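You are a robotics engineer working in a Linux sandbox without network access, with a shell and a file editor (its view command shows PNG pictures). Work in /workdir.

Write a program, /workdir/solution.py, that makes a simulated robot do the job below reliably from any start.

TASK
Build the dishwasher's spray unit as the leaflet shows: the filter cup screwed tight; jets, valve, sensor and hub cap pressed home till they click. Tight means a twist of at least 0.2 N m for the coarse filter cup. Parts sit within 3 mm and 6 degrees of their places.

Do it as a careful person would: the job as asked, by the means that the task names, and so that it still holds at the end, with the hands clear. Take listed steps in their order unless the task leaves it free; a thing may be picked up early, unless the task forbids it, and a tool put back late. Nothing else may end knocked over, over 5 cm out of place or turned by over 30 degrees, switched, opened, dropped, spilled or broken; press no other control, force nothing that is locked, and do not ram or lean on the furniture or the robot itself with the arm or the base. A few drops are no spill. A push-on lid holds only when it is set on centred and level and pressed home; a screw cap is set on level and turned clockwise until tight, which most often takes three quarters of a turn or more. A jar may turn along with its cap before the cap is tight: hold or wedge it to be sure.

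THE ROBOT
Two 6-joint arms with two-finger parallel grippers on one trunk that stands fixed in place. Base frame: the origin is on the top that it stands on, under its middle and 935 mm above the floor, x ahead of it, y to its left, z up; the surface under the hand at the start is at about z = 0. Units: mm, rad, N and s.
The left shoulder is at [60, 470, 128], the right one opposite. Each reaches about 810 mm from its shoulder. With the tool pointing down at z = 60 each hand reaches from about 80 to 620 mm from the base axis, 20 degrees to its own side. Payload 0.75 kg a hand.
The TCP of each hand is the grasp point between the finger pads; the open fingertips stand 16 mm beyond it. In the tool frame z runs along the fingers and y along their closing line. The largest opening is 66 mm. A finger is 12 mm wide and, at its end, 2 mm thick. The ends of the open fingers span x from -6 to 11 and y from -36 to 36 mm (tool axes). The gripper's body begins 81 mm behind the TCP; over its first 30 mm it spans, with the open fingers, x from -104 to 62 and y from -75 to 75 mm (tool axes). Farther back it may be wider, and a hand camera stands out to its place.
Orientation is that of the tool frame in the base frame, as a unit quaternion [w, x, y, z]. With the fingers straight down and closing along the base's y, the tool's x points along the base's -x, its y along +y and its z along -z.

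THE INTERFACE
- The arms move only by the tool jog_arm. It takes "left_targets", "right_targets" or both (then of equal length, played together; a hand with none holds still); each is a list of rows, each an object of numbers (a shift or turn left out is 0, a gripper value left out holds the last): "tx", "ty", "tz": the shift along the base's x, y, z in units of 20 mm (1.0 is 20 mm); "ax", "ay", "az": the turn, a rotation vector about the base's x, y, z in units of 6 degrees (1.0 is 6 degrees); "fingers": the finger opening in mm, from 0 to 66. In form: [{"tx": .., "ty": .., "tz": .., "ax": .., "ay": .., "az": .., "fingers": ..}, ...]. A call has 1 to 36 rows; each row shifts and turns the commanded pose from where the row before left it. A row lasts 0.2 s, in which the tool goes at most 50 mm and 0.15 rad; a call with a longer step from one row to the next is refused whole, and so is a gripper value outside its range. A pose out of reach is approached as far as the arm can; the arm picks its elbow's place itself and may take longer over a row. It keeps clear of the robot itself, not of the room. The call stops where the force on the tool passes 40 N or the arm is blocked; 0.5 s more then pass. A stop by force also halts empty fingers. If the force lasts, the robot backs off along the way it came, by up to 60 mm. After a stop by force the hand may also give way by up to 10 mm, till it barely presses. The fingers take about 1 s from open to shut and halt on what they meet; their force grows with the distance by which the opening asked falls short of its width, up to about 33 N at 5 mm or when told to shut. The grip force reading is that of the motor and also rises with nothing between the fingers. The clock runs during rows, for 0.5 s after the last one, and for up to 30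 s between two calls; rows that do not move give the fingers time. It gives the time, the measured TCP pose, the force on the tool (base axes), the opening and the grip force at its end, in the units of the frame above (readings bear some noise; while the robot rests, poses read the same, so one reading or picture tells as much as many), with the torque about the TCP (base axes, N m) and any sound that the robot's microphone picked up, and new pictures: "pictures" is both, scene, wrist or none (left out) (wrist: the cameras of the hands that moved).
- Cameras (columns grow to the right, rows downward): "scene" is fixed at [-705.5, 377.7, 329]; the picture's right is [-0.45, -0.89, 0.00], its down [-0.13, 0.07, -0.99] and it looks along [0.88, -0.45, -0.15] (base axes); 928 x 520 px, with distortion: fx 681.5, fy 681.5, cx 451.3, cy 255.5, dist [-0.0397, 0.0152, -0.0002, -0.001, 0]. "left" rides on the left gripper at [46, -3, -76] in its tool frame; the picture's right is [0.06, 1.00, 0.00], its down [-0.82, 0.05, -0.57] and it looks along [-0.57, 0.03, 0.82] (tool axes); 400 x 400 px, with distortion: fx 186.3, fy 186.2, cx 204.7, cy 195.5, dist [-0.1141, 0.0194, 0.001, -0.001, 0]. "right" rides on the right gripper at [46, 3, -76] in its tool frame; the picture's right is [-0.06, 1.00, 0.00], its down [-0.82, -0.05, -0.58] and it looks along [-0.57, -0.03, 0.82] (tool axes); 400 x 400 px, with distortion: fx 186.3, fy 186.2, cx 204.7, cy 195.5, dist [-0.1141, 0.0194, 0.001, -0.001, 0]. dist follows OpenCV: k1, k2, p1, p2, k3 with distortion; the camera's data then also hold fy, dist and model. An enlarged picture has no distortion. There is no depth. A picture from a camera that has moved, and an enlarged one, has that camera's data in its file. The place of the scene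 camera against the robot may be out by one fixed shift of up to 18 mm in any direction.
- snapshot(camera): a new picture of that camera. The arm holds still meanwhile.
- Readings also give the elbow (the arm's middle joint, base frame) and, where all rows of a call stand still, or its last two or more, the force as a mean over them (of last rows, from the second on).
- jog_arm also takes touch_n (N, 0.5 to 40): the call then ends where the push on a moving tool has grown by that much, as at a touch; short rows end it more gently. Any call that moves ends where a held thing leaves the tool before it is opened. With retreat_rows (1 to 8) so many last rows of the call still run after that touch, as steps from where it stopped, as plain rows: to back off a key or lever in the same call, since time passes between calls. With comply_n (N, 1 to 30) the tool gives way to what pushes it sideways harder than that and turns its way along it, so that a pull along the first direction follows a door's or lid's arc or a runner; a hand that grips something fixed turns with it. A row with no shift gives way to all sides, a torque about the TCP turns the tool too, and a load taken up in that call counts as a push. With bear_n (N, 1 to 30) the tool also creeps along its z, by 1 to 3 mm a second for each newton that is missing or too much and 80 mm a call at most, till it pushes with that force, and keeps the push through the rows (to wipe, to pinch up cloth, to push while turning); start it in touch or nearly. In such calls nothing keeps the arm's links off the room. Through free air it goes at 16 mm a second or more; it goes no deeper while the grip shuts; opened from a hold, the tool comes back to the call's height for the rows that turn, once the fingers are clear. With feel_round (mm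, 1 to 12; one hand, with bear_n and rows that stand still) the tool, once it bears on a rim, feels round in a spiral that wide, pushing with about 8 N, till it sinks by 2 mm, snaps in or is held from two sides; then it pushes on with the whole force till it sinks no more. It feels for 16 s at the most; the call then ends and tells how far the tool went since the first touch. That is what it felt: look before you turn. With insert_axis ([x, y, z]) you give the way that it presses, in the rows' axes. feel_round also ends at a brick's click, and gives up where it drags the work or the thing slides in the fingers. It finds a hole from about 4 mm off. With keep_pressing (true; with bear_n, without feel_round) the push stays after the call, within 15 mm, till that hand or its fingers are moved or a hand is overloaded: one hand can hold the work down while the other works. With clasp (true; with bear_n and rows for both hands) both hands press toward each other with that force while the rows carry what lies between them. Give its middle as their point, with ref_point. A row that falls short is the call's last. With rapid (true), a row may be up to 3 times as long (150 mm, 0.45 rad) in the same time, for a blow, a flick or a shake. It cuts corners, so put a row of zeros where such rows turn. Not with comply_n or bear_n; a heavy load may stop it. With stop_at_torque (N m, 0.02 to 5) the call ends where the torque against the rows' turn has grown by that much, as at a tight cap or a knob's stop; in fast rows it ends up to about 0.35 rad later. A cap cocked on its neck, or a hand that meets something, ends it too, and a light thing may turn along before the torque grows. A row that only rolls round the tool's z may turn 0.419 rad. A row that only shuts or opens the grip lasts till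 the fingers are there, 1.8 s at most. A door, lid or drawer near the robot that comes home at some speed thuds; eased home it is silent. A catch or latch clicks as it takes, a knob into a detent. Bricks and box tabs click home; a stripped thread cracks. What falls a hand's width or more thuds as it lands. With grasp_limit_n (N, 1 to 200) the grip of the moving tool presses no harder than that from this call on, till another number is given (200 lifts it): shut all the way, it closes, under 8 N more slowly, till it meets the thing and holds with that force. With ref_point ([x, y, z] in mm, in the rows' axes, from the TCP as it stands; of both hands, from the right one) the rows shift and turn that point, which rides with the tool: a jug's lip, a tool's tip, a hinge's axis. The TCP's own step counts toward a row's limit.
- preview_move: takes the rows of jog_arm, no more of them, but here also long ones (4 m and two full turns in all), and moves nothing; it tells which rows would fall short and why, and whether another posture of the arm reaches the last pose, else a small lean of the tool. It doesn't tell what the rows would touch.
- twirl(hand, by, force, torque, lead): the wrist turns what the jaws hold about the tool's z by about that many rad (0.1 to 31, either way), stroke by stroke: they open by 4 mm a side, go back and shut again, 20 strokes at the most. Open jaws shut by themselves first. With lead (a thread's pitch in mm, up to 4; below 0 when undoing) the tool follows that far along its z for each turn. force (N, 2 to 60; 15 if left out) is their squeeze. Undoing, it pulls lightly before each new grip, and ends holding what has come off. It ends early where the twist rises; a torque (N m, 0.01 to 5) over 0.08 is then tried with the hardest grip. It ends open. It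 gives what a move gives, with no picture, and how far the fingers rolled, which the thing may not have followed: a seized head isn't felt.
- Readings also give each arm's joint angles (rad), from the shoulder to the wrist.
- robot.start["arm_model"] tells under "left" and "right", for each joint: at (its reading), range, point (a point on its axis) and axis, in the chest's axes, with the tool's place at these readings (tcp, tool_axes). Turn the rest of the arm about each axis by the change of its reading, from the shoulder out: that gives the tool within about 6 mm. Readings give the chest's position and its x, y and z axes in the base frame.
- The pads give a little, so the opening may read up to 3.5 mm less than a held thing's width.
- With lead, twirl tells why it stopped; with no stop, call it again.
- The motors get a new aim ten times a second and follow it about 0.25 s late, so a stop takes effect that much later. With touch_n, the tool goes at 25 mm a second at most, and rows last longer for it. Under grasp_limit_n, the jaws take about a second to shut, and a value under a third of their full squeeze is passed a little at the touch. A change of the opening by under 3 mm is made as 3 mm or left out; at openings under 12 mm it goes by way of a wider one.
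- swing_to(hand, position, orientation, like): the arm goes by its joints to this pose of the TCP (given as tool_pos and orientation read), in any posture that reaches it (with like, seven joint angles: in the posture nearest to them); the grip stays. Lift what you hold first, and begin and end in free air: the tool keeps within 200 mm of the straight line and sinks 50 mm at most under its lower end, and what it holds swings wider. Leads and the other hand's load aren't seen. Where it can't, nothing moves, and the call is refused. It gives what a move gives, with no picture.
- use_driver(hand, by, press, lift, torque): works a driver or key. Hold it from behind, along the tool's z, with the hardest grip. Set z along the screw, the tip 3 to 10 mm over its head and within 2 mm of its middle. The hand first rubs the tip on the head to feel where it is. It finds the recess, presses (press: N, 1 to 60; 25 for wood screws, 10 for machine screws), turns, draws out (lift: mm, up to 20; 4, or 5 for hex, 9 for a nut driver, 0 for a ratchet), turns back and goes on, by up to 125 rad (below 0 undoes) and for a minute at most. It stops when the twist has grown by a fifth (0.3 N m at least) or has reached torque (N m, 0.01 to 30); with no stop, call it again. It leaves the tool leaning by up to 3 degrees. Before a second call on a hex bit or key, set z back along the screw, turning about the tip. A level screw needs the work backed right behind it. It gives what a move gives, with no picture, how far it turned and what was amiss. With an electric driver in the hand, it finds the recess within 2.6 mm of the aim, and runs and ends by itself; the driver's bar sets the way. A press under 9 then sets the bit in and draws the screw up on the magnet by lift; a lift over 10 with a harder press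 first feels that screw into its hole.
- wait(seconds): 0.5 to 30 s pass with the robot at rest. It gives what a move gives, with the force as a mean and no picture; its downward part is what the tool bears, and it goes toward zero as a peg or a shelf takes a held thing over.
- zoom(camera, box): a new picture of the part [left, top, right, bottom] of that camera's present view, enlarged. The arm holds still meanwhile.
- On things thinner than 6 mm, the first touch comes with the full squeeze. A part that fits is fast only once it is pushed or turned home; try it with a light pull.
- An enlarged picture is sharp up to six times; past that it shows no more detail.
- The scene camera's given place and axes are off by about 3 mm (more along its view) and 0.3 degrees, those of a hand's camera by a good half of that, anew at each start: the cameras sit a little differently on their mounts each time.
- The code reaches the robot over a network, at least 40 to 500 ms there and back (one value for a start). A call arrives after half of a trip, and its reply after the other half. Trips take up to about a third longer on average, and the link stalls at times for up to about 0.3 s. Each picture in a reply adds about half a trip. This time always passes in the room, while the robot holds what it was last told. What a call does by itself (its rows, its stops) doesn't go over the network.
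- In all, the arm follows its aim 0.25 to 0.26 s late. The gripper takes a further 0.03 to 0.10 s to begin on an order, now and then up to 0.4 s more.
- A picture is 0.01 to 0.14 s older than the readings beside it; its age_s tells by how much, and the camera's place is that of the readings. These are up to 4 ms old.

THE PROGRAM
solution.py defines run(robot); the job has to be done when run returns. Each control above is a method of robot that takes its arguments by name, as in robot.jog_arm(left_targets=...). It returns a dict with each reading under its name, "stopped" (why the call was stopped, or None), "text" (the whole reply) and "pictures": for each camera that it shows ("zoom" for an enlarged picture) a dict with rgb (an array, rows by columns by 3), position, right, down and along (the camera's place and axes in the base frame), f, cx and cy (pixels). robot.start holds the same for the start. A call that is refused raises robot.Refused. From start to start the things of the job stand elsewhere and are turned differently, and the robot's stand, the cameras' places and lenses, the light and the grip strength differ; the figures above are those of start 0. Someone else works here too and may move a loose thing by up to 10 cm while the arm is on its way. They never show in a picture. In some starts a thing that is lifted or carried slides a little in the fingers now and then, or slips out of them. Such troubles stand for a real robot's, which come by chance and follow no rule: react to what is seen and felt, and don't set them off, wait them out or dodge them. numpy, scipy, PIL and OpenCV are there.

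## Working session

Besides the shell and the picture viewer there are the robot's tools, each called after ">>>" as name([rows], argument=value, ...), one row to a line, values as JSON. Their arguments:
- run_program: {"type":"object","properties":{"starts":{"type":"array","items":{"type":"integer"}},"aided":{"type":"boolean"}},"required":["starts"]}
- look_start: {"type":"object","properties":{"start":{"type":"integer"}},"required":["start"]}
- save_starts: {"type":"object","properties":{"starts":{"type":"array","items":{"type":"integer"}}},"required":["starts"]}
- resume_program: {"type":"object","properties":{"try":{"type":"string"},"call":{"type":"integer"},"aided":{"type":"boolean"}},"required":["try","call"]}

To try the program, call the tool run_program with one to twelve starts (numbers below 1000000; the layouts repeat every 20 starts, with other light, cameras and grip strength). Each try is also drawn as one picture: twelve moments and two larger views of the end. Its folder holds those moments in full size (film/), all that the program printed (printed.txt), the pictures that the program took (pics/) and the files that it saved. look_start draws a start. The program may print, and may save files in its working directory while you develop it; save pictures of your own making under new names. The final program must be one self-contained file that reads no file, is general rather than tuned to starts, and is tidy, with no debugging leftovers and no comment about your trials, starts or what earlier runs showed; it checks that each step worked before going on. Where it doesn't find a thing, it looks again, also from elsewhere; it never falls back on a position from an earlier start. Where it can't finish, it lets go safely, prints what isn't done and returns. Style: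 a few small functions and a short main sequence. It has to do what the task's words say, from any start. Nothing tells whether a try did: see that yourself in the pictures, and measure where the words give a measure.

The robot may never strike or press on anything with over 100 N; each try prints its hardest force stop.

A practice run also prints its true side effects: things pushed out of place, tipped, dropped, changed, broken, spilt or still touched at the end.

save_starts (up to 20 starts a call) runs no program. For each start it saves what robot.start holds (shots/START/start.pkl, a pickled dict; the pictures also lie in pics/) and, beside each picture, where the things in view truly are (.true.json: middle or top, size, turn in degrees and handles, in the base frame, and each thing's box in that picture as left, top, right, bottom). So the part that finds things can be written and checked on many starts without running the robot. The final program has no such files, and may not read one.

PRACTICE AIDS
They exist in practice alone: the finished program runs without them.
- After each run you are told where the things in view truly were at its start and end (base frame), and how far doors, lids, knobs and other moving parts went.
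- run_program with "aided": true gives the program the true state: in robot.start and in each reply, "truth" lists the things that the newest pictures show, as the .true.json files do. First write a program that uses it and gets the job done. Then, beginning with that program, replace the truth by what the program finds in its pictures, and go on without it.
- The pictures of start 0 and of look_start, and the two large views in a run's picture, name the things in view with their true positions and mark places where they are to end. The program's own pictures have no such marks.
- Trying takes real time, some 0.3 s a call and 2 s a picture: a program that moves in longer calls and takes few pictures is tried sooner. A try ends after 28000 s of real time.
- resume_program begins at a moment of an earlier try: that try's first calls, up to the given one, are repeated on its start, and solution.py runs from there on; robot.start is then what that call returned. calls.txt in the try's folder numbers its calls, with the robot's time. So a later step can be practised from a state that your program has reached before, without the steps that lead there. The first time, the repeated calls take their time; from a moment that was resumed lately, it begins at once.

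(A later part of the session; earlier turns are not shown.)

View /workdir/tmp/a.png

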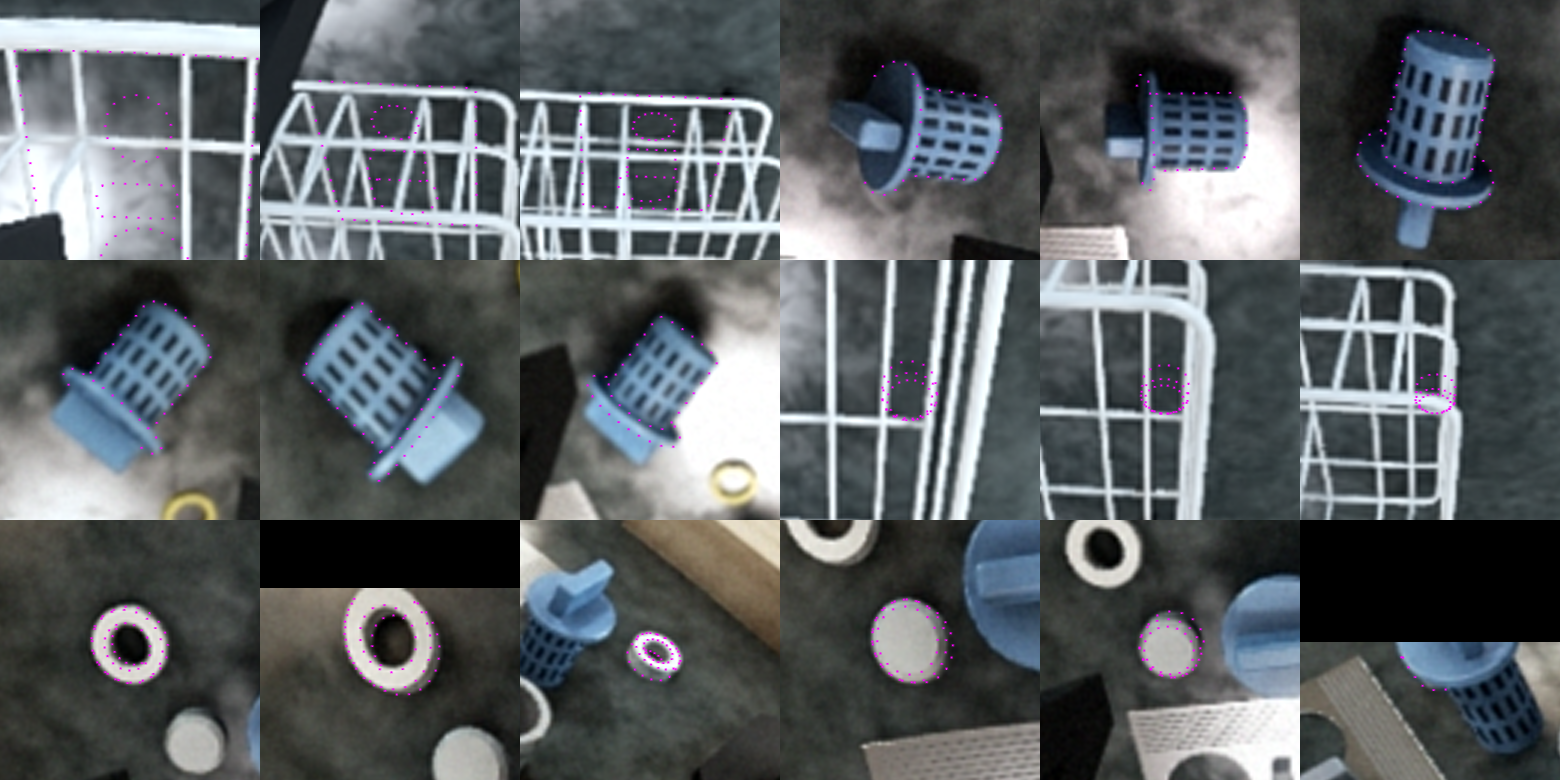

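```bash
cd /workdir && ls && ls src tools && wc -l src/*
```

```text
__pycache__
build.sh
lg
old
pics
runs
shots
solution.py
src
start0
tmp
tools
src:
a_geom.py
b_shape.py
c_vision.py
d_hand.py
e_room.py
f_find.py
x1.py
x2.py
z_dev.py

tools:
cal1.py
cal2.py
cal3.py
data.py
fake.py
find.py
geo.py
geo1.py
geo2.py
geo3.py
geo4.py
glides.py
hand.py
lay.py
mast.py
mont.py
off.py
plot.py
show.py
stiff.py
stiff2.py
walk.py
  118 src/a_geom.py
  163 src/b_shape.py
  129 src/c_vision.py
  208 src/d_hand.py
  132 src/e_room.py
  111 src/f_find.py
   45 src/x1.py
   24 src/x2.py
   48 src/z_dev.py
  978 total
```

```bash
cd /workdir && cat src/a_geom.py src/b_shape.py
```

```text
"""Builds the dishwasher's spray unit in the leaflet's order, guided by the two hand cameras."""
from dataclasses import dataclass, field
from functools import cache

import cv2
import numpy as np
from numpy.linalg import inv, norm
from scipy.optimize import least_squares
from scipy.spatial import cKDTree
from scipy.spatial.transform import Rotation

X, Y, Z = np.eye(3)
DEG = np.pi / 180


class Trouble(Exception):
    """A step did not work."""


# ---------------------------------------------------------------- poses (4 x 4 matrices, mm)

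def pose(at=(0, 0, 0), turn=(0, 0, 0)):
    out = np.eye(4)
    out[:3, :3], out[:3, 3] = cv2.Rodrigues(np.array(turn, float))[0], at
    return out


def put(frame, points):
    return np.asarray(points) @ frame[:3, :3].T + frame[:3, 3]


def moved(frame, step):
    """The frame shifted by step[:3] and turned about its origin by step[3:], in the outer axes."""
    out = pose(turn=step[3:]) @ frame if len(step) > 3 else frame.copy()
    out[:3, 3] = frame[:3, 3] + step[:3]
    return out


def up(frame, rise):
    return moved(frame, rise * Z)


def gap(start, end):
    """The step that takes one frame to the other."""
    return np.r_[end[:3, 3] - start[:3, 3], Rotation.from_matrix(end[:3, :3] @ start[:3, :3].T).as_rotvec()]


def unit(v):
    return v / (norm(v, axis=-1, keepdims=True) + 1e-12)


def bearing(v):
    return np.arctan2(v[1], v[0])


def turns(count):
    return np.arange(count) * 2 * np.pi / count


def circle(x, y, z, r, count=36):
    return np.c_[x + r * np.cos(turns(count)), y + r * np.sin(turns(count)), np.full(count, z)]


def steps(start, end, stride):
    return np.linspace(start, end, int(np.ceil(np.max(abs(np.subtract(end, start)) / stride))) + 1)


def grid(*axes):
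    return np.stack(np.meshgrid(*axes, indexing='ij'), -1).reshape(-1, len(axes)).astype(float)


# ---------------------------------------------------------------- the arms' geometry

SIDES = {'left': -1, 'right': 1}
UPPER_ARM, ELBOW_CRANK, FOREARM, HAND_LENGTH = 305.9, 0.1966, 300.0, 199.8
LOWEST = np.array([-3.05, -1.81, 0.2, -3.05, -1.83, -3.05])
HIGHEST = np.array([3.05, 1.22, 3.1, 3.05, 2.19, 3.05])


def attitude(heading, tilt=0.0):
    """The tool pointing down, then tilted toward the heading about the line on which its fingers close."""
    return pose(turn=heading * Z) @ pose(turn=(np.pi - tilt) * Y)


def shoulder(side):
    return np.array([60.0, -470 * side, 128])


def chain(side, q):
    """The tool's pose, and each joint's place and axis."""
    axes = (side * Z, Y, Y, side * Z, Y, side * Z)
    links = (shoulder(side), 0 * Z, UPPER_ARM * (np.sin(ELBOW_CRANK) * X + np.cos(ELBOW_CRANK) * Z),
             FOREARM * Z, 0 * Z, 0 * Z)
    frame, joints = np.eye(4), []
    for link, axis, angle in zip(links, axes, q):
        frame = frame @ pose(link, axis * angle)
        joints.append((frame[:3, 3], frame[:3, :3] @ axis))
    return frame @ pose(HAND_LENGTH * Z), *np.swapaxes(joints, 0, 1)


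def joints_for(side, tool):
    """The joint angles for a tool pose, or None where the arm is too short."""
    wrist = tool[:3, 3] - HAND_LENGTH * tool[:3, 2] - shoulder(side)
    cosine = (wrist @ wrist - UPPER_ARM ** 2 - FOREARM ** 2) / (2 * UPPER_ARM * FOREARM)
    if cosine > 1:
        return None
    bend = np.arccos(cosine)
    lean = np.arctan2(norm(wrist[:2]), wrist[2]) - np.arctan2(FOREARM * np.sin(bend), UPPER_ARM + FOREARM * cosine)
    rest = pose(turn=-(lean + bend) * Y) @ pose(turn=-bearing(wrist) * Z) @ tool
    return np.array([side * bearing(wrist), lean - ELBOW_CRANK, bend + ELBOW_CRANK, side * bearing(rest[:, 2]),
                     np.arccos(np.clip(rest[2, 2], -1, 1)), side * np.arctan2(rest[2, 1], -rest[2, 0])])


def weight_torques(side, q):
    """What the arm's own weight asks of each joint (N m)."""
    tool, places, axes = chain(side, q)
    lumps = ((2, 8.7, places[2]), (3, 4.0, places[3]), (6, 7.4, put(tool, (-12, 0, -120))))
    return sum((np.arange(6) < n) * np.cross(axes, at - places)[:, 2] * -weight / 1000 for n, weight, at in lumps)


# ---------------------------------------------------------------- shapes

ANY, LIGHT, DARK = (0, 0, 0), (0.33, 0.33, 0.33), (-0.33, -0.33, -0.33)
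RED, BROWN, ORANGE, YELLOW, GREEN, BLUE = (tuple(np.cos(hue * DEG - turns(3))) for hue in (3, 17, 24, 50, 123, 215))


def cloud(slices, spacing):
    """Points that fill a body which is given by slices (z, x range, y range)."""
    return np.vstack([grid(steps(*row[1:3], spacing), steps(*row[3:], spacing), row[:1])
                      for a, b in zip(slices, slices[1:]) for row in steps(np.hstack(a), np.hstack(b), spacing)])


@dataclass
class Solid:
    """An upright drum (size: its radius) or block (size: its half sides). Its outline is seen by its tint."""
    low: float
    high: float
    size: object
    tint: tuple = None
    x: float = 0
    y: float = 0
    bevel: float = 0
    bore: float = 0

    def corners(self):
        levels = ((self.low, self.bevel), (self.low + self.bevel, 0), (self.high - self.bevel, 0), (self.high, self.bevel))
        if np.ndim(self.size):
            return np.vstack([grid((-1, 1), (-1, 1), [z]) * (*np.subtract(self.size, less), 1) + (self.x, self.y, 0)
                              for z, less in levels])
        return np.vstack([circle(self.x, self.y, z, self.size - less) for z, less in levels])

    def slices(self):
        half_x, half_y = np.broadcast_to(self.size, 2)
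        return [(z, (self.x - half_x, self.x + half_x), (self.y - half_y, self.y + half_y)) for z in (self.low, self.high)]

    def distance(self, points):
        x, y, z = points[..., 0] - self.x, points[..., 1] - self.y, points[..., 2]
        if np.ndim(self.size):
            across = np.maximum(abs(x) - self.size[0], abs(y) - self.size[1])
        else:
            across = np.sqrt(x * x + y * y) - self.size
        along = np.maximum(self.low - z, z - self.high)
        outside = np.maximum(np.maximum(across, along), 0.707 * (across + along + self.bevel))
        return np.maximum(outside, self.bore - self.size - across) if self.bore else outside


@dataclass(eq=False)
class Shape:
    """A kind of part. Its frame lies in its foot, with z toward its top."""
    name: str
    solids: list
    rims: list = ()           # (points, tint) of the edges that show on its upper faces
    marks: list = ()          # (middle, inner radius, outer radius, tint) of the patches that give it away from above
    grip: tuple = None        # the point between the pads
    width: float = 0          # how wide it is there
    bite: float = 5           # how far the fingertips go past that point
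    squeeze: float = 200      # the most that the grip may press (N)
    spins: int = 16           # how many turns about its axis are told apart that all look alike
    lies: float = None        # the tilt at which it lies on its side
    disc: float = None        # the radius of the disc that tells its top from its foot

    def __post_init__(self):
        self.height = max(solid.high for solid in self.solids)
        self.corners = np.vstack([solid.corners() for solid in self.solids])
        self.points = np.vstack([cloud(solid.slices(), 16) for solid in self.solids])
        self.reach = norm(self.points - self.height / 2 * Z, axis=1).max()

    def resting(self, place, heading, tilt=0.0):
        """Its pose when it rests on that place with its top tilted toward the heading."""
        frame = pose(place, heading * Z) @ pose(turn=tilt * Y) @ pose(-self.height / 2 * Z)
        return up(frame, place[2] - put(frame, self.corners)[:, 2].min())


@dataclass(eq=False)
class Thing:
    shape: Shape
    pose: np.ndarray
    bears: list = field(default_factory=list)     # the things that are fitted to it
    top_is_known: bool = False

    def move_to(self, frame):
        for thing in self.bears:
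            thing.move_to(frame @ inv(self.pose) @ thing.pose)
        self.pose = frame

    def family(self):
        return [self] + [member for thing in self.bears for member in thing.family()]

    @property
    def at(self):
        return self.pose[:3, 3]

    @property
    def axis(self):
        return self.pose[:3, 2]

    @property
    def middle(self):
        return self.at + self.axis * self.shape.height / 2

    @property
    def points(self):
        return put(self.pose, self.shape.points)


def clearance(points, things):
    """Each point's distance from the nearest of the things, up to 60 mm."""
    nearest, flat = np.full(points.shape[:-1], 60.0), points.reshape(-1, 3)
    low, high = flat.min(0), flat.max(0)
    for thing in things:
        if norm(thing.middle - np.clip(thing.middle, low, high)) < thing.shape.reach + 60:
            local = (points - thing.at) @ thing.pose[:3, :3]
            for solid in thing.shape.solids:
                nearest = np.minimum(nearest, solid.distance(local))
    return nearest


def ring(name, height, radius, bore, tint, **traits):
    rims = [(circle(0, 0, z, r), ANY) for z, r in ((height, radius - 0.5), (height, bore + 1), (1, bore))]
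    return Shape(name, [Solid(0, height, radius, ANY if tint is LIGHT else tint, bevel=0.5, bore=bore)], rims,
                 [(height * Z, bore, radius, tint)], width=2 * radius, **traits)


def peg(name, levels, radius, tint, **traits):
    return Shape(name, [Solid(low, high, radius, tint, bevel=0.9) for low, high in zip(levels, levels[1:])], [],
                 [(1.3 * radius * Z, 0, 1.2 * radius, tint)], width=2 * radius, bite=5.3, lies=90 * DEG, **traits)


DECK, WELL = 44, 82
SENSOR_PORT, VALVE_PORT = (-64, 46), (-64, -36)
INNER_SOCKETS, END_SOCKETS = (-50, 50, -85, 85, -120, 120), (-155, 155)

SUMP = Shape('sump',
             [Solid(0, DECK - 0.1, (111, 76), None, 25), Solid(DECK, 82, 16, ANY, bevel=1.5), Solid(81, 135, 10, ANY, bevel=1),
              Solid(DECK, 52, 13.4, GREEN, *SENSOR_PORT, bore=10.3), Solid(DECK, 52, 13.4, RED, *VALVE_PORT, bore=10.3)],
             [(grid((-85, 135), (-75, 75), [DECK]), LIGHT), (circle(WELL, 0, DECK, 26.6), DARK), (circle(0, 0, 135, 6.8), DARK)],
             [((*SENSOR_PORT, 54), 0, 14, GREEN), ((*VALVE_PORT, 54), 0, 14, RED)], spins=1)
SENSOR = peg('sensor', (0, 28), 10, GREEN, grip=18 * Z, disc=5.1)
VALVE = peg('valve', (0, 24), 10, RED, grip=16 * Z, disc=6.8)
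WASH_JET = peg('wash jet', (0, 6, 19), 7, BLUE, grip=13 * Z, disc=1.8)
DRIVE_JET = peg('drive jet', (0, 6, 19), 7, ORANGE, grip=13 * Z, disc=3.3)
TUBE = ring('filter tube', 47, 26, 20.4, LIGHT, grip=41 * Z)
SEAL = ring('hub seal', 8, 16.2, 10.3, BROWN, grip=4.5 * Z, bite=3, squeeze=7)
BEARING = ring('bearing ring', 10, 18, 10.4, LIGHT, grip=5.5 * Z, bite=3.5)
THRUST = ring('thrust ring', 8, 15, 10.4, YELLOW, grip=4.5 * Z, bite=3)
CAP = Shape('hub cap', [Solid(0, 14.5, 16, ANY), Solid(0, 17.5, 13)], [(circle(0, 0, 17.5, 13), ANY), (circle(0, 0, 14.5, 16), ANY)],
            [(16 * Z, 0, 16, LIGHT)], grip=8 * Z, width=32, bite=4)
CUP = Shape('filter cup', [Solid(0, 47, 19.5, ANY, bevel=1.5), Solid(47, 51, 29, ANY, bevel=0.7), Solid(51, 70, 21)], [],
            [(40 * Z, 0, 28, BLUE)], grip=49 * Z, width=58, lies=78 * DEG)
STRAINER = Shape('strainer', [Solid(0, 0.9, (79, 59), None, 42), Solid(1, 21, (5.9, 19.7), ANY, 35, bevel=1)],
                 [(grid((-37, 121), (-59, 59), [1]), ANY), (circle(0, 0, 1, 17.1), ANY), (circle(WELL, 0, 1, 26.9), ANY)],
                 [(Z, 0, 17, DARK), (WELL * X + Z, 0, 27, DARK)], grip=(35, 0, 14), width=40, spins=1)
ARM = Shape('spray arm',
            [Solid(0, 18, 22, bore=10.3), Solid(0, 12.9, (172, 15))]
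            + [Solid(13, 18.3, 10.2, ORANGE if x in END_SOCKETS else ANY, x, bore=7.3) for x in INNER_SOCKETS + END_SOCKETS],
            [(circle(0, 0, 18, 10.3), DARK), (circle(0, 0, 18, 21.9), LIGHT)]
            + [(circle(x, 0, 13.2, 5), DARK) for x in INNER_SOCKETS + END_SOCKETS],
            [((x, 0, 17), 0, 11, ORANGE) for x in END_SOCKETS], grip=9 * Z, width=44, spins=2)

# In the order in which they are best told from all else.
KIT = [ARM, STRAINER, CUP, TUBE, THRUST, BEARING, CAP, SEAL, VALVE, SENSOR] + [DRIVE_JET] * 2 + [WASH_JET] * 6
```

```bash
cd /workdir && cat src/c_vision.py src/d_hand.py
```

```text
# ---------------------------------------------------------------- measuring in a picture

class View:
    """A picture with the camera's pose, and the pixels that the fingers leave free."""

    def __init__(self, picture, camera, blinds=()):
        self.rgb = cv2.GaussianBlur(picture['rgb'].astype(np.float32), (0, 0), 0.7)
        self.camera, self.eye = camera, camera[:3, 3]
        self.f, self.centre = picture['f'], np.array([picture['cx'], picture['cy']])
        self.lens = picture.get('dist', (0, 0, 0, 0))[:4]
        self.free = np.zeros(self.rgb.shape[:2], np.uint8)
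        self.free[3:-3, 3:-3] = 1
        self.free = self.free_of(blinds)

    def free_of(self, bodies):
        """The free pixels that none of these bodies, given by their corners, covers."""
        free = self.free.copy()
        for corners in bodies:
            cv2.fillConvexPoly(free, cv2.convexHull(self.pixels(corners).round().astype(np.int32)), 0)
        return free

    def pixels(self, points):
        x, y, z = np.moveaxis((points - self.eye) @ self.camera[:3, :3], -1, 0)
        x, y = x / np.maximum(z, 1), y / np.maximum(z, 1)
        (k1, k2, p1, p2), r2 = self.lens, np.minimum(x * x + y * y, 4)
        stretch = 1 + r2 * (k1 + k2 * r2) + 2 * (p2 * x + p1 * y)
        return self.f * np.stack([x * stretch + p2 * r2, y * stretch + p1 * r2], -1) + self.centre

    def sample(self, pixels, image=None):
        image = self.rgb if image is None else image
        values = cv2.remap(image, np.float32(pixels).reshape(len(pixels), -1, 2), None, cv2.INTER_LINEAR)
        return values.reshape(pixels.shape[:-1] + image.shape[2:])

    def shows(self, points):
        return self.sample(self.pixels(points), self.free) > 0

    def scale(self, point):
        """Pixels to the millimetre at that point."""
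        return self.f / max((point - self.eye) @ self.camera[:3, 2], 20)


def unhidden(view, points, things):
    """Which of the points the camera sees past the fingers and the things."""
    along = points[:, None] + unit(view.eye - points)[:, None] * np.geomspace(1.2, 130, 40)[:, None]
    return view.shows(points) & (clearance(along, things).min(1) > -0.25)


def edges(view, thing, others=()):
    """Points on the thing's visible edges (in its frame), their outward picture normals and their tints."""
    shape, found = thing.shape, []
    loops = [(solid.corners(), solid.tint, True) for solid in shape.solids if solid.tint is not None]
    if (view.eye - thing.at) @ thing.axis > shape.height:
        loops += [(points, tint, False) for points, tint in shape.rims]
    for points, tint, is_outline in loops:
        pixels = view.pixels(put(thing.pose, points))
        order = cv2.convexHull(np.float32(pixels), returnPoints=False)[:, 0]
        order = np.r_[order, order[0]]
        way = np.r_[0, np.cumsum(norm(np.diff(pixels[order], axis=0), axis=1))]
        stops = np.linspace(0, way[-1], int(np.clip(way[-1] / 4, 16, 80)), endpoint=False)
        here, ahead, behind = (np.transpose([np.interp((stops + d) % way[-1], way, c) for c in points[order].T])
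                               for d in (0, 1, -1))
        tangent = unit(view.pixels(put(thing.pose, ahead)) - view.pixels(put(thing.pose, behind)))
        found.append(np.c_[here, tangent[:, 1], -tangent[:, 0], np.tile(tint, (len(here), 1))])
    found = np.vstack(found)
    found = found[unhidden(view, put(thing.pose, found[:, :3]), [thing, *others])]
    return found[:, :3], found[:, 3:5], found[:, 5:]


def contrast(view, pixels, normals, tints, width=0.8):
    """How strongly the picture changes across the edges: toward their tint, or in any way if they have none."""
    step = view.sample(pixels - width * normals[:, None]) - view.sample(pixels + width * normals[:, None])
    plain = np.sqrt((step ** 2).mean(-1))
    strength = np.where(tints.any(1)[:, None], np.maximum((step * tints[:, None]).sum(-1), 0), plain)
    return strength * view.sample(pixels, view.free)


def best_shift(view, pixels, normals, tints, reach):
    """The shift in the picture, within reach, that lays the edges on the most contrast."""
    stride = max(1.0, reach / 12)
    shifts = grid(*[np.arange(-np.ceil(reach / stride), np.ceil(reach / stride) + 1) * stride] * 2)
    strength = contrast(view, pixels[:, None] + shifts, normals, tints, stride)
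    return shifts[np.argmax((strength / (strength + 25)).mean(0) * (1 - 0.15 * (shifts ** 2).sum(1) / reach ** 2))]


def nearest_edges(view, pixels, normals, tints, reach):
    """For each point: how far along its normal the likeliest picture edge lies, and how much that counts."""
    offsets = np.arange(-2 * reach - 1, 2 * reach + 1.01, 0.5)
    strength = contrast(view, pixels[:, None] + normals[:, None] * offsets[:, None], normals, tints)
    before, middle, after = strength[:, :-2], strength[:, 1:-1], strength[:, 2:]
    peaks = middle * (middle >= before) * (middle > after) * (before * after > 0)
    pick = np.arange(len(pixels)), np.argmax(peaks * np.exp(-0.5 * (offsets[1:-1] / reach) ** 2), 1)
    fine = 0.25 * (before - after)[pick] / np.minimum((before - 2 * middle + after)[pick], -1e-6)
    return offsets[1:-1][pick[1]] + np.clip(fine, -0.5, 0.5), peaks[pick] ** 2 / (peaks[pick] ** 2 + 36)


@dataclass
class Fit:
    pose: np.ndarray
    score: float = 0.0                # the share of the visible edges that the picture bears out
    count: int = 0                    # how many edge points were visible
    certainty: np.ndarray = None      # information matrix of a step from the pose


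def fit(view, thing, doubt, search=0.0, others=()):
    """Fits the thing's edges to the picture. doubt: the spread of its pose (6, or 6 x n); search: mm to look around."""
    doubt = np.diag(doubt) if np.ndim(doubt) == 1 else doubt
    start, state, shift = thing.pose, np.zeros(doubt.shape[1]), np.zeros(2)
    scale = view.scale(thing.middle)
    for reach in np.geomspace(np.clip(1.5 * scale, 2.5, 8), np.clip(0.3 * scale, 0.9, 2), 6):
        points, normals, tints = edges(view, thing, others)
        if len(points) < 10:
            return Fit(start)
        points = put(thing.pose, points)
        pixels = view.pixels(points)
        if search:
            shift = best_shift(view, pixels, normals, tints, search * scale)
        offsets, weights = nearest_edges(view, pixels + shift, normals, tints, reach)
        slopes = np.transpose([((view.pixels(points + 0.1 * axis) - pixels) * normals).sum(1) / 0.1 for axis in (X, Y, Z)])
        slopes = np.c_[slopes, np.cross(points - thing.at, slopes)]
        levers, wanted, misses = slopes @ doubt, offsets + normals @ shift, offsets
        for _ in range(4):
            trust = weights / (1 + (misses / reach) ** 2) ** 2 / reach ** 2
            step = np.linalg.solve(levers.T * trust @ levers + np.eye(len(state)), levers.T * trust @ wanted - state)
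            misses = wanted - levers @ step
        state, shift, search = state + step, np.zeros(2), 0
        thing = Thing(thing.shape, moved(start, doubt @ state))
    return Fit(thing.pose, np.mean(weights * (abs(misses) < reach)), len(points), slopes.T * trust @ slopes)


# ---------------------------------------------------------------- one hand

# How far the readings may be out: joint zeros, sag per N m, the camera's mount, the arm's stand.
ERROR_SPREAD = np.r_[[2 * DEG] * 6, np.multiply((0, 0.1, 0.2, 1, 1, 0), DEG), 2, 2, 2, [0.3 * DEG] * 3,
                     2, 2, 2, 0.3 * DEG, 0.3 * DEG, 0]
STIFFNESS = np.array([95, 240, 210, 50, 55, 25])                   # N m per rad
STICTION = np.array([0.0048, 0.003, 0.0098, 0.0028, 0.0028, 0.0075])  # rad that a joint stays short of its aim
GRIND = np.array([0, 0.0014, 0, 0, 0, 0])                          # more of that per N m of the arm's weight
DROOP = np.array([0, 0.003, 0.003, 0.02, 0.009, 0])                # rad per N m of the arm's weight
ROW_KEYS, ROW_UNITS = ('tx', 'ty', 'tz', 'ax', 'ay', 'az'), np.repeat((20, 6 * DEG), 3)
FINGER = ((16, (-3, 7), (0, 2.5)), (-32, (-21, 19), (5, 24)), (-48, (-27, 27), (7, 28)), (-74, (-19, 19), (8, 28)))


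def reading_pose(at, *axes):
    return pose(at, Rotation.from_matrix(np.transpose(axes)).as_rotvec())


def camera_reading(picture):
    return reading_pose(*(picture[key] for key in ('position', 'right', 'down', 'along')))


def finger_blinds(opening):
    """Corners (tool frame) of what the hand hides from its camera, with a small margin."""
    finger = np.vstack([grid(np.add(xs, (-1, 1.5)), np.add(ys, (opening / 2 - 1.2, opening / 2 + 1.5)), [z + 1])
                        for z, xs, ys in FINGER])
    return [finger, finger * (1, -1, 1), grid((-19, 0), np.linspace(-75, 75, 9), (-72, -90))]


class Hand:
    """Moves one arm in true poses, making up for the errors of its readings and for its soft, sticky joints."""

    def __init__(self, robot, bench, name):
        self.robot, self.bench, self.readings, self.name, self.side = robot, bench, bench.readings, name, SIDES[name]
        tool = reading_pose(robot.start[name + '_tool_pos'], *robot.start['arm_model'][name]['tool_axes'])
        self.mount = inv(tool) @ camera_reading(robot.start['pictures'][name])
        self.errors = np.zeros(len(ERROR_SPREAD))
        self.lead = np.array([-STICTION, STICTION])
        self.aim, self.aim_is_known, self.heard = self.joints, False, ''
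        self.home = pose((290, -400 * self.side, 230)) @ attitude(0)
        self.held = self.grasp = None

    def call(self, control, **arguments):
        reply = getattr(self.robot, control)(**arguments)
        self.readings.update(reply)
        self.heard += reply['text']
        if self.held:
            self.held.pose = self.tool @ inv(self.grasp)
        return reply

    @property
    def joints(self):
        """The joint readings, sharpened by the finer reading of the tool's place."""
        q = np.delete(self.readings[self.name + '_joint angles'], 2)
        tool, places, axes = chain(self.side, q)
        levers = np.cross(axes, tool[:3, 3] - places).T
        return q + np.linalg.lstsq(levers, self.readings[self.name + '_tool_pos'] - tool[:3, 3], rcond=0.05)[0]

    @property
    def other(self):
        return next(hand for hand in self.bench.hands if hand is not self)

    @property
    def opening(self):
        return self.readings[self.name + '_opening']

    @property
    def tool(self):
        return self.true_pose(self.joints, self.errors)

    def true_pose(self, q, errors, torques=None):
        torques = weight_torques(self.side, q) if torques is None else torques
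        return pose(errors[18:21], errors[21:]) @ chain(self.side, q + errors[:6] + errors[6:12] * torques)[0]

    def lens(self, errors):
        return pose(errors[12:15], errors[15:18]) @ self.mount

    def joints_at(self, tool):
        """The joint readings at which the tool truly has this pose, or None if it is out of reach."""
        q = joints_for(self.side, inv(pose(self.errors[18:21], self.errors[21:])) @ tool)
        if q is not None:
            q = q - self.errors[:6] - self.errors[6:12] * weight_torques(self.side, q)
            return q if np.all((q > LOWEST) & (q < HIGHEST)) else None

    def aim_for(self, q, way):
        """What the motors must aim at for the joints to come to rest at q, coming that way."""
        share, weight = np.clip(0.5 + way / 0.003, 0, 1), weight_torques(self.side, q)
        return q - DROOP * weight + (2 * share - 1) * GRIND * abs(weight) + (1 - share) * self.lead[0] + share * self.lead[1]

    def swing(self, q):
        self.aim = self.aim_for(q, q - self.joints)
        target = chain(self.side, self.aim)[0]
        reply = self.call('swing_to', hand=self.name, position=target[:3, 3].tolist(), like=np.insert(self.aim, 2, 0).tolist(),
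                          orientation=np.roll(Rotation.from_matrix(target[:3, :3]).as_quat(), 1).tolist())
        self.aim_is_known = True
        self.check(reply)

    def check(self, reply):
        if reply['stopped']:
            self.aim, self.aim_is_known = self.joints, False
            raise Trouble(reply['stopped'])

    def rows(self, aims):
        """The rows that take the motors through these aims: one for each, or more where they lie far apart."""
        rows = []
        for aim in aims:
            count, excess = 1, 1.0
            while excess >= 1:
                count = int(np.ceil(count * excess))
                frames = [chain(self.side, q)[0] for q in np.linspace(self.aim, aim, count + 1)]
                gaps = np.array([gap(a, b) for a, b in zip(frames, frames[1:])])
                excess = (norm(gaps.reshape(-1, 2, 3), axis=2) / (45, 0.14)).max()
            rows += [dict(zip(ROW_KEYS, row)) for row in (gaps / ROW_UNITS).round(7).tolist()]
            self.aim = aim
        return rows

    def jog(self, aims, fingers=None, **options):
        rows = self.rows(aims)
        if fingers is not None:
            rows[0]['fingers'] = float(fingers)
        for i in range(0, len(rows), 36):
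            self.check(self.call('jog_arm', **{self.name + '_targets': rows[i:i + 36]}, **options))

    def load(self, q, force):
        """How much farther the motors must aim for the fingertips to push with this force."""
        tool, places, axes = chain(self.side, q)
        return np.cross(axes, put(tool, 20 * Z) - places) @ force / 1000 / STIFFNESS

    def follow(self, path, fingers=None):
        """Goes through these joint angles and comes to rest at the last."""
        aims, rest = [], self.joints
        for q in path:
            if q is None:
                raise Trouble('out of reach')
            aims.append(self.aim_for(q, q - rest))
            rest = np.clip(rest, q - 0.0015, q + 0.0015)
        self.jog(aims + [aims[-1]] * 2 + [self.aim_for(q, 0)], fingers)

    def glide(self, target, stride=20, fingers=None):
        """Goes straight to the pose, about stride mm a row."""
        start = self.tool
        step = gap(start, target)
        count = int(max(norm(step[:3]) / stride, norm(step[3:]) / 0.11)) + 1
        self.follow([self.joints_at(moved(start, share * step)) for share in np.arange(1, count + 1) / count], fingers)

    def settle(self, target, within=0.5, tries=4, **options):
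        """Glides through free air till the pose is met, learning how far the joints stay behind."""
        for _ in range(tries):
            before = self.joints
            self.glide(target, **options)
            q = self.joints_at(target)
            went = np.array([q - before < -0.002, q - before > 0.002])
            self.lead += 0.2 * went * np.clip(q - self.joints, -0.005, 0.005)
            if norm(gap(self.tool, target)[:3]) < within:
                break

    def push(self, force, rows=2, target=None):
        """Pushes with this force from where the tool stands."""
        q = self.joints if target is None else self.joints_at(target)
        self.jog(np.linspace(self.aim, self.aim_for(q, 0) + self.load(q, force), rows + 1)[1:])

    def grip(self, opening, **options):
        self.jog([self.aim], opening, **options)
        return self.opening

    def look(self, points=None):
        """A picture, enlarged on these points if there are any."""
        if points is None:
            picture = self.call('snapshot', camera=self.name)['pictures'][self.name]
        else:
            pixels = View(self.robot.start['pictures'][self.name], self.tool @ self.lens(self.errors)).pixels(points)
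            half = np.clip(np.ptp(pixels, axis=0).max() / 2 + 12, 34, 199)
            middle = np.clip((pixels.min(0) + pixels.max(0)) / 2, half, 400 - half)
            box = np.r_[middle - half, middle + half].round().astype(int).tolist()
            picture = self.call('zoom', camera=self.name, box=box)['pictures']['zoom']
        q = joints_for(self.side, camera_reading(picture) @ inv(self.mount))
        return self.view(picture, q, self.opening)

    def view(self, picture, q, opening):
        tool = self.true_pose(q, self.errors)
        view = View(picture, tool @ self.lens(self.errors), [put(tool, blind) for blind in finger_blinds(opening)])
        view.hand, view.tool, view.source = self, tool, (picture, q, opening)
        return view


def calibrate(hands, sightings, sump):
    """Finds the errors of the arms' readings and the sump's place from sightings (view, fit) of the sump."""
    notes = []
    for view, found in sightings:
        spread = inv(found.certainty + 1e-6 * np.eye(6)) + np.diag([0.3] * 3 + [0.001] * 3) ** 2
        q = view.source[1]
        notes.append((view.hand, q, weight_torques(view.hand.side, q), inv(view.camera) @ found.pose,
                      np.linalg.cholesky(inv(spread)).T))

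    def unpack(x):
        return moved(sump, np.r_[x[:2], 0, 0, 0, x[2] * DEG]), dict(zip(hands, x[3:].reshape(len(hands), -1) * ERROR_SPREAD))

    def misses(x):
        place, errors = unpack(x)
        return np.concatenate([weigh @ gap(place, hand.true_pose(q, errors[hand], torques) @ hand.lens(errors[hand]) @ seen)
                               for hand, q, torques, seen, weigh in notes] + [x[3:]])

    place, errors = unpack(least_squares(misses, np.zeros(3 + len(hands) * len(ERROR_SPREAD)), x_scale=10,
                                         loss='soft_l1', f_scale=2, max_nfev=15).x)
    for hand in hands:
        hand.errors = errors[hand]
    return place
```

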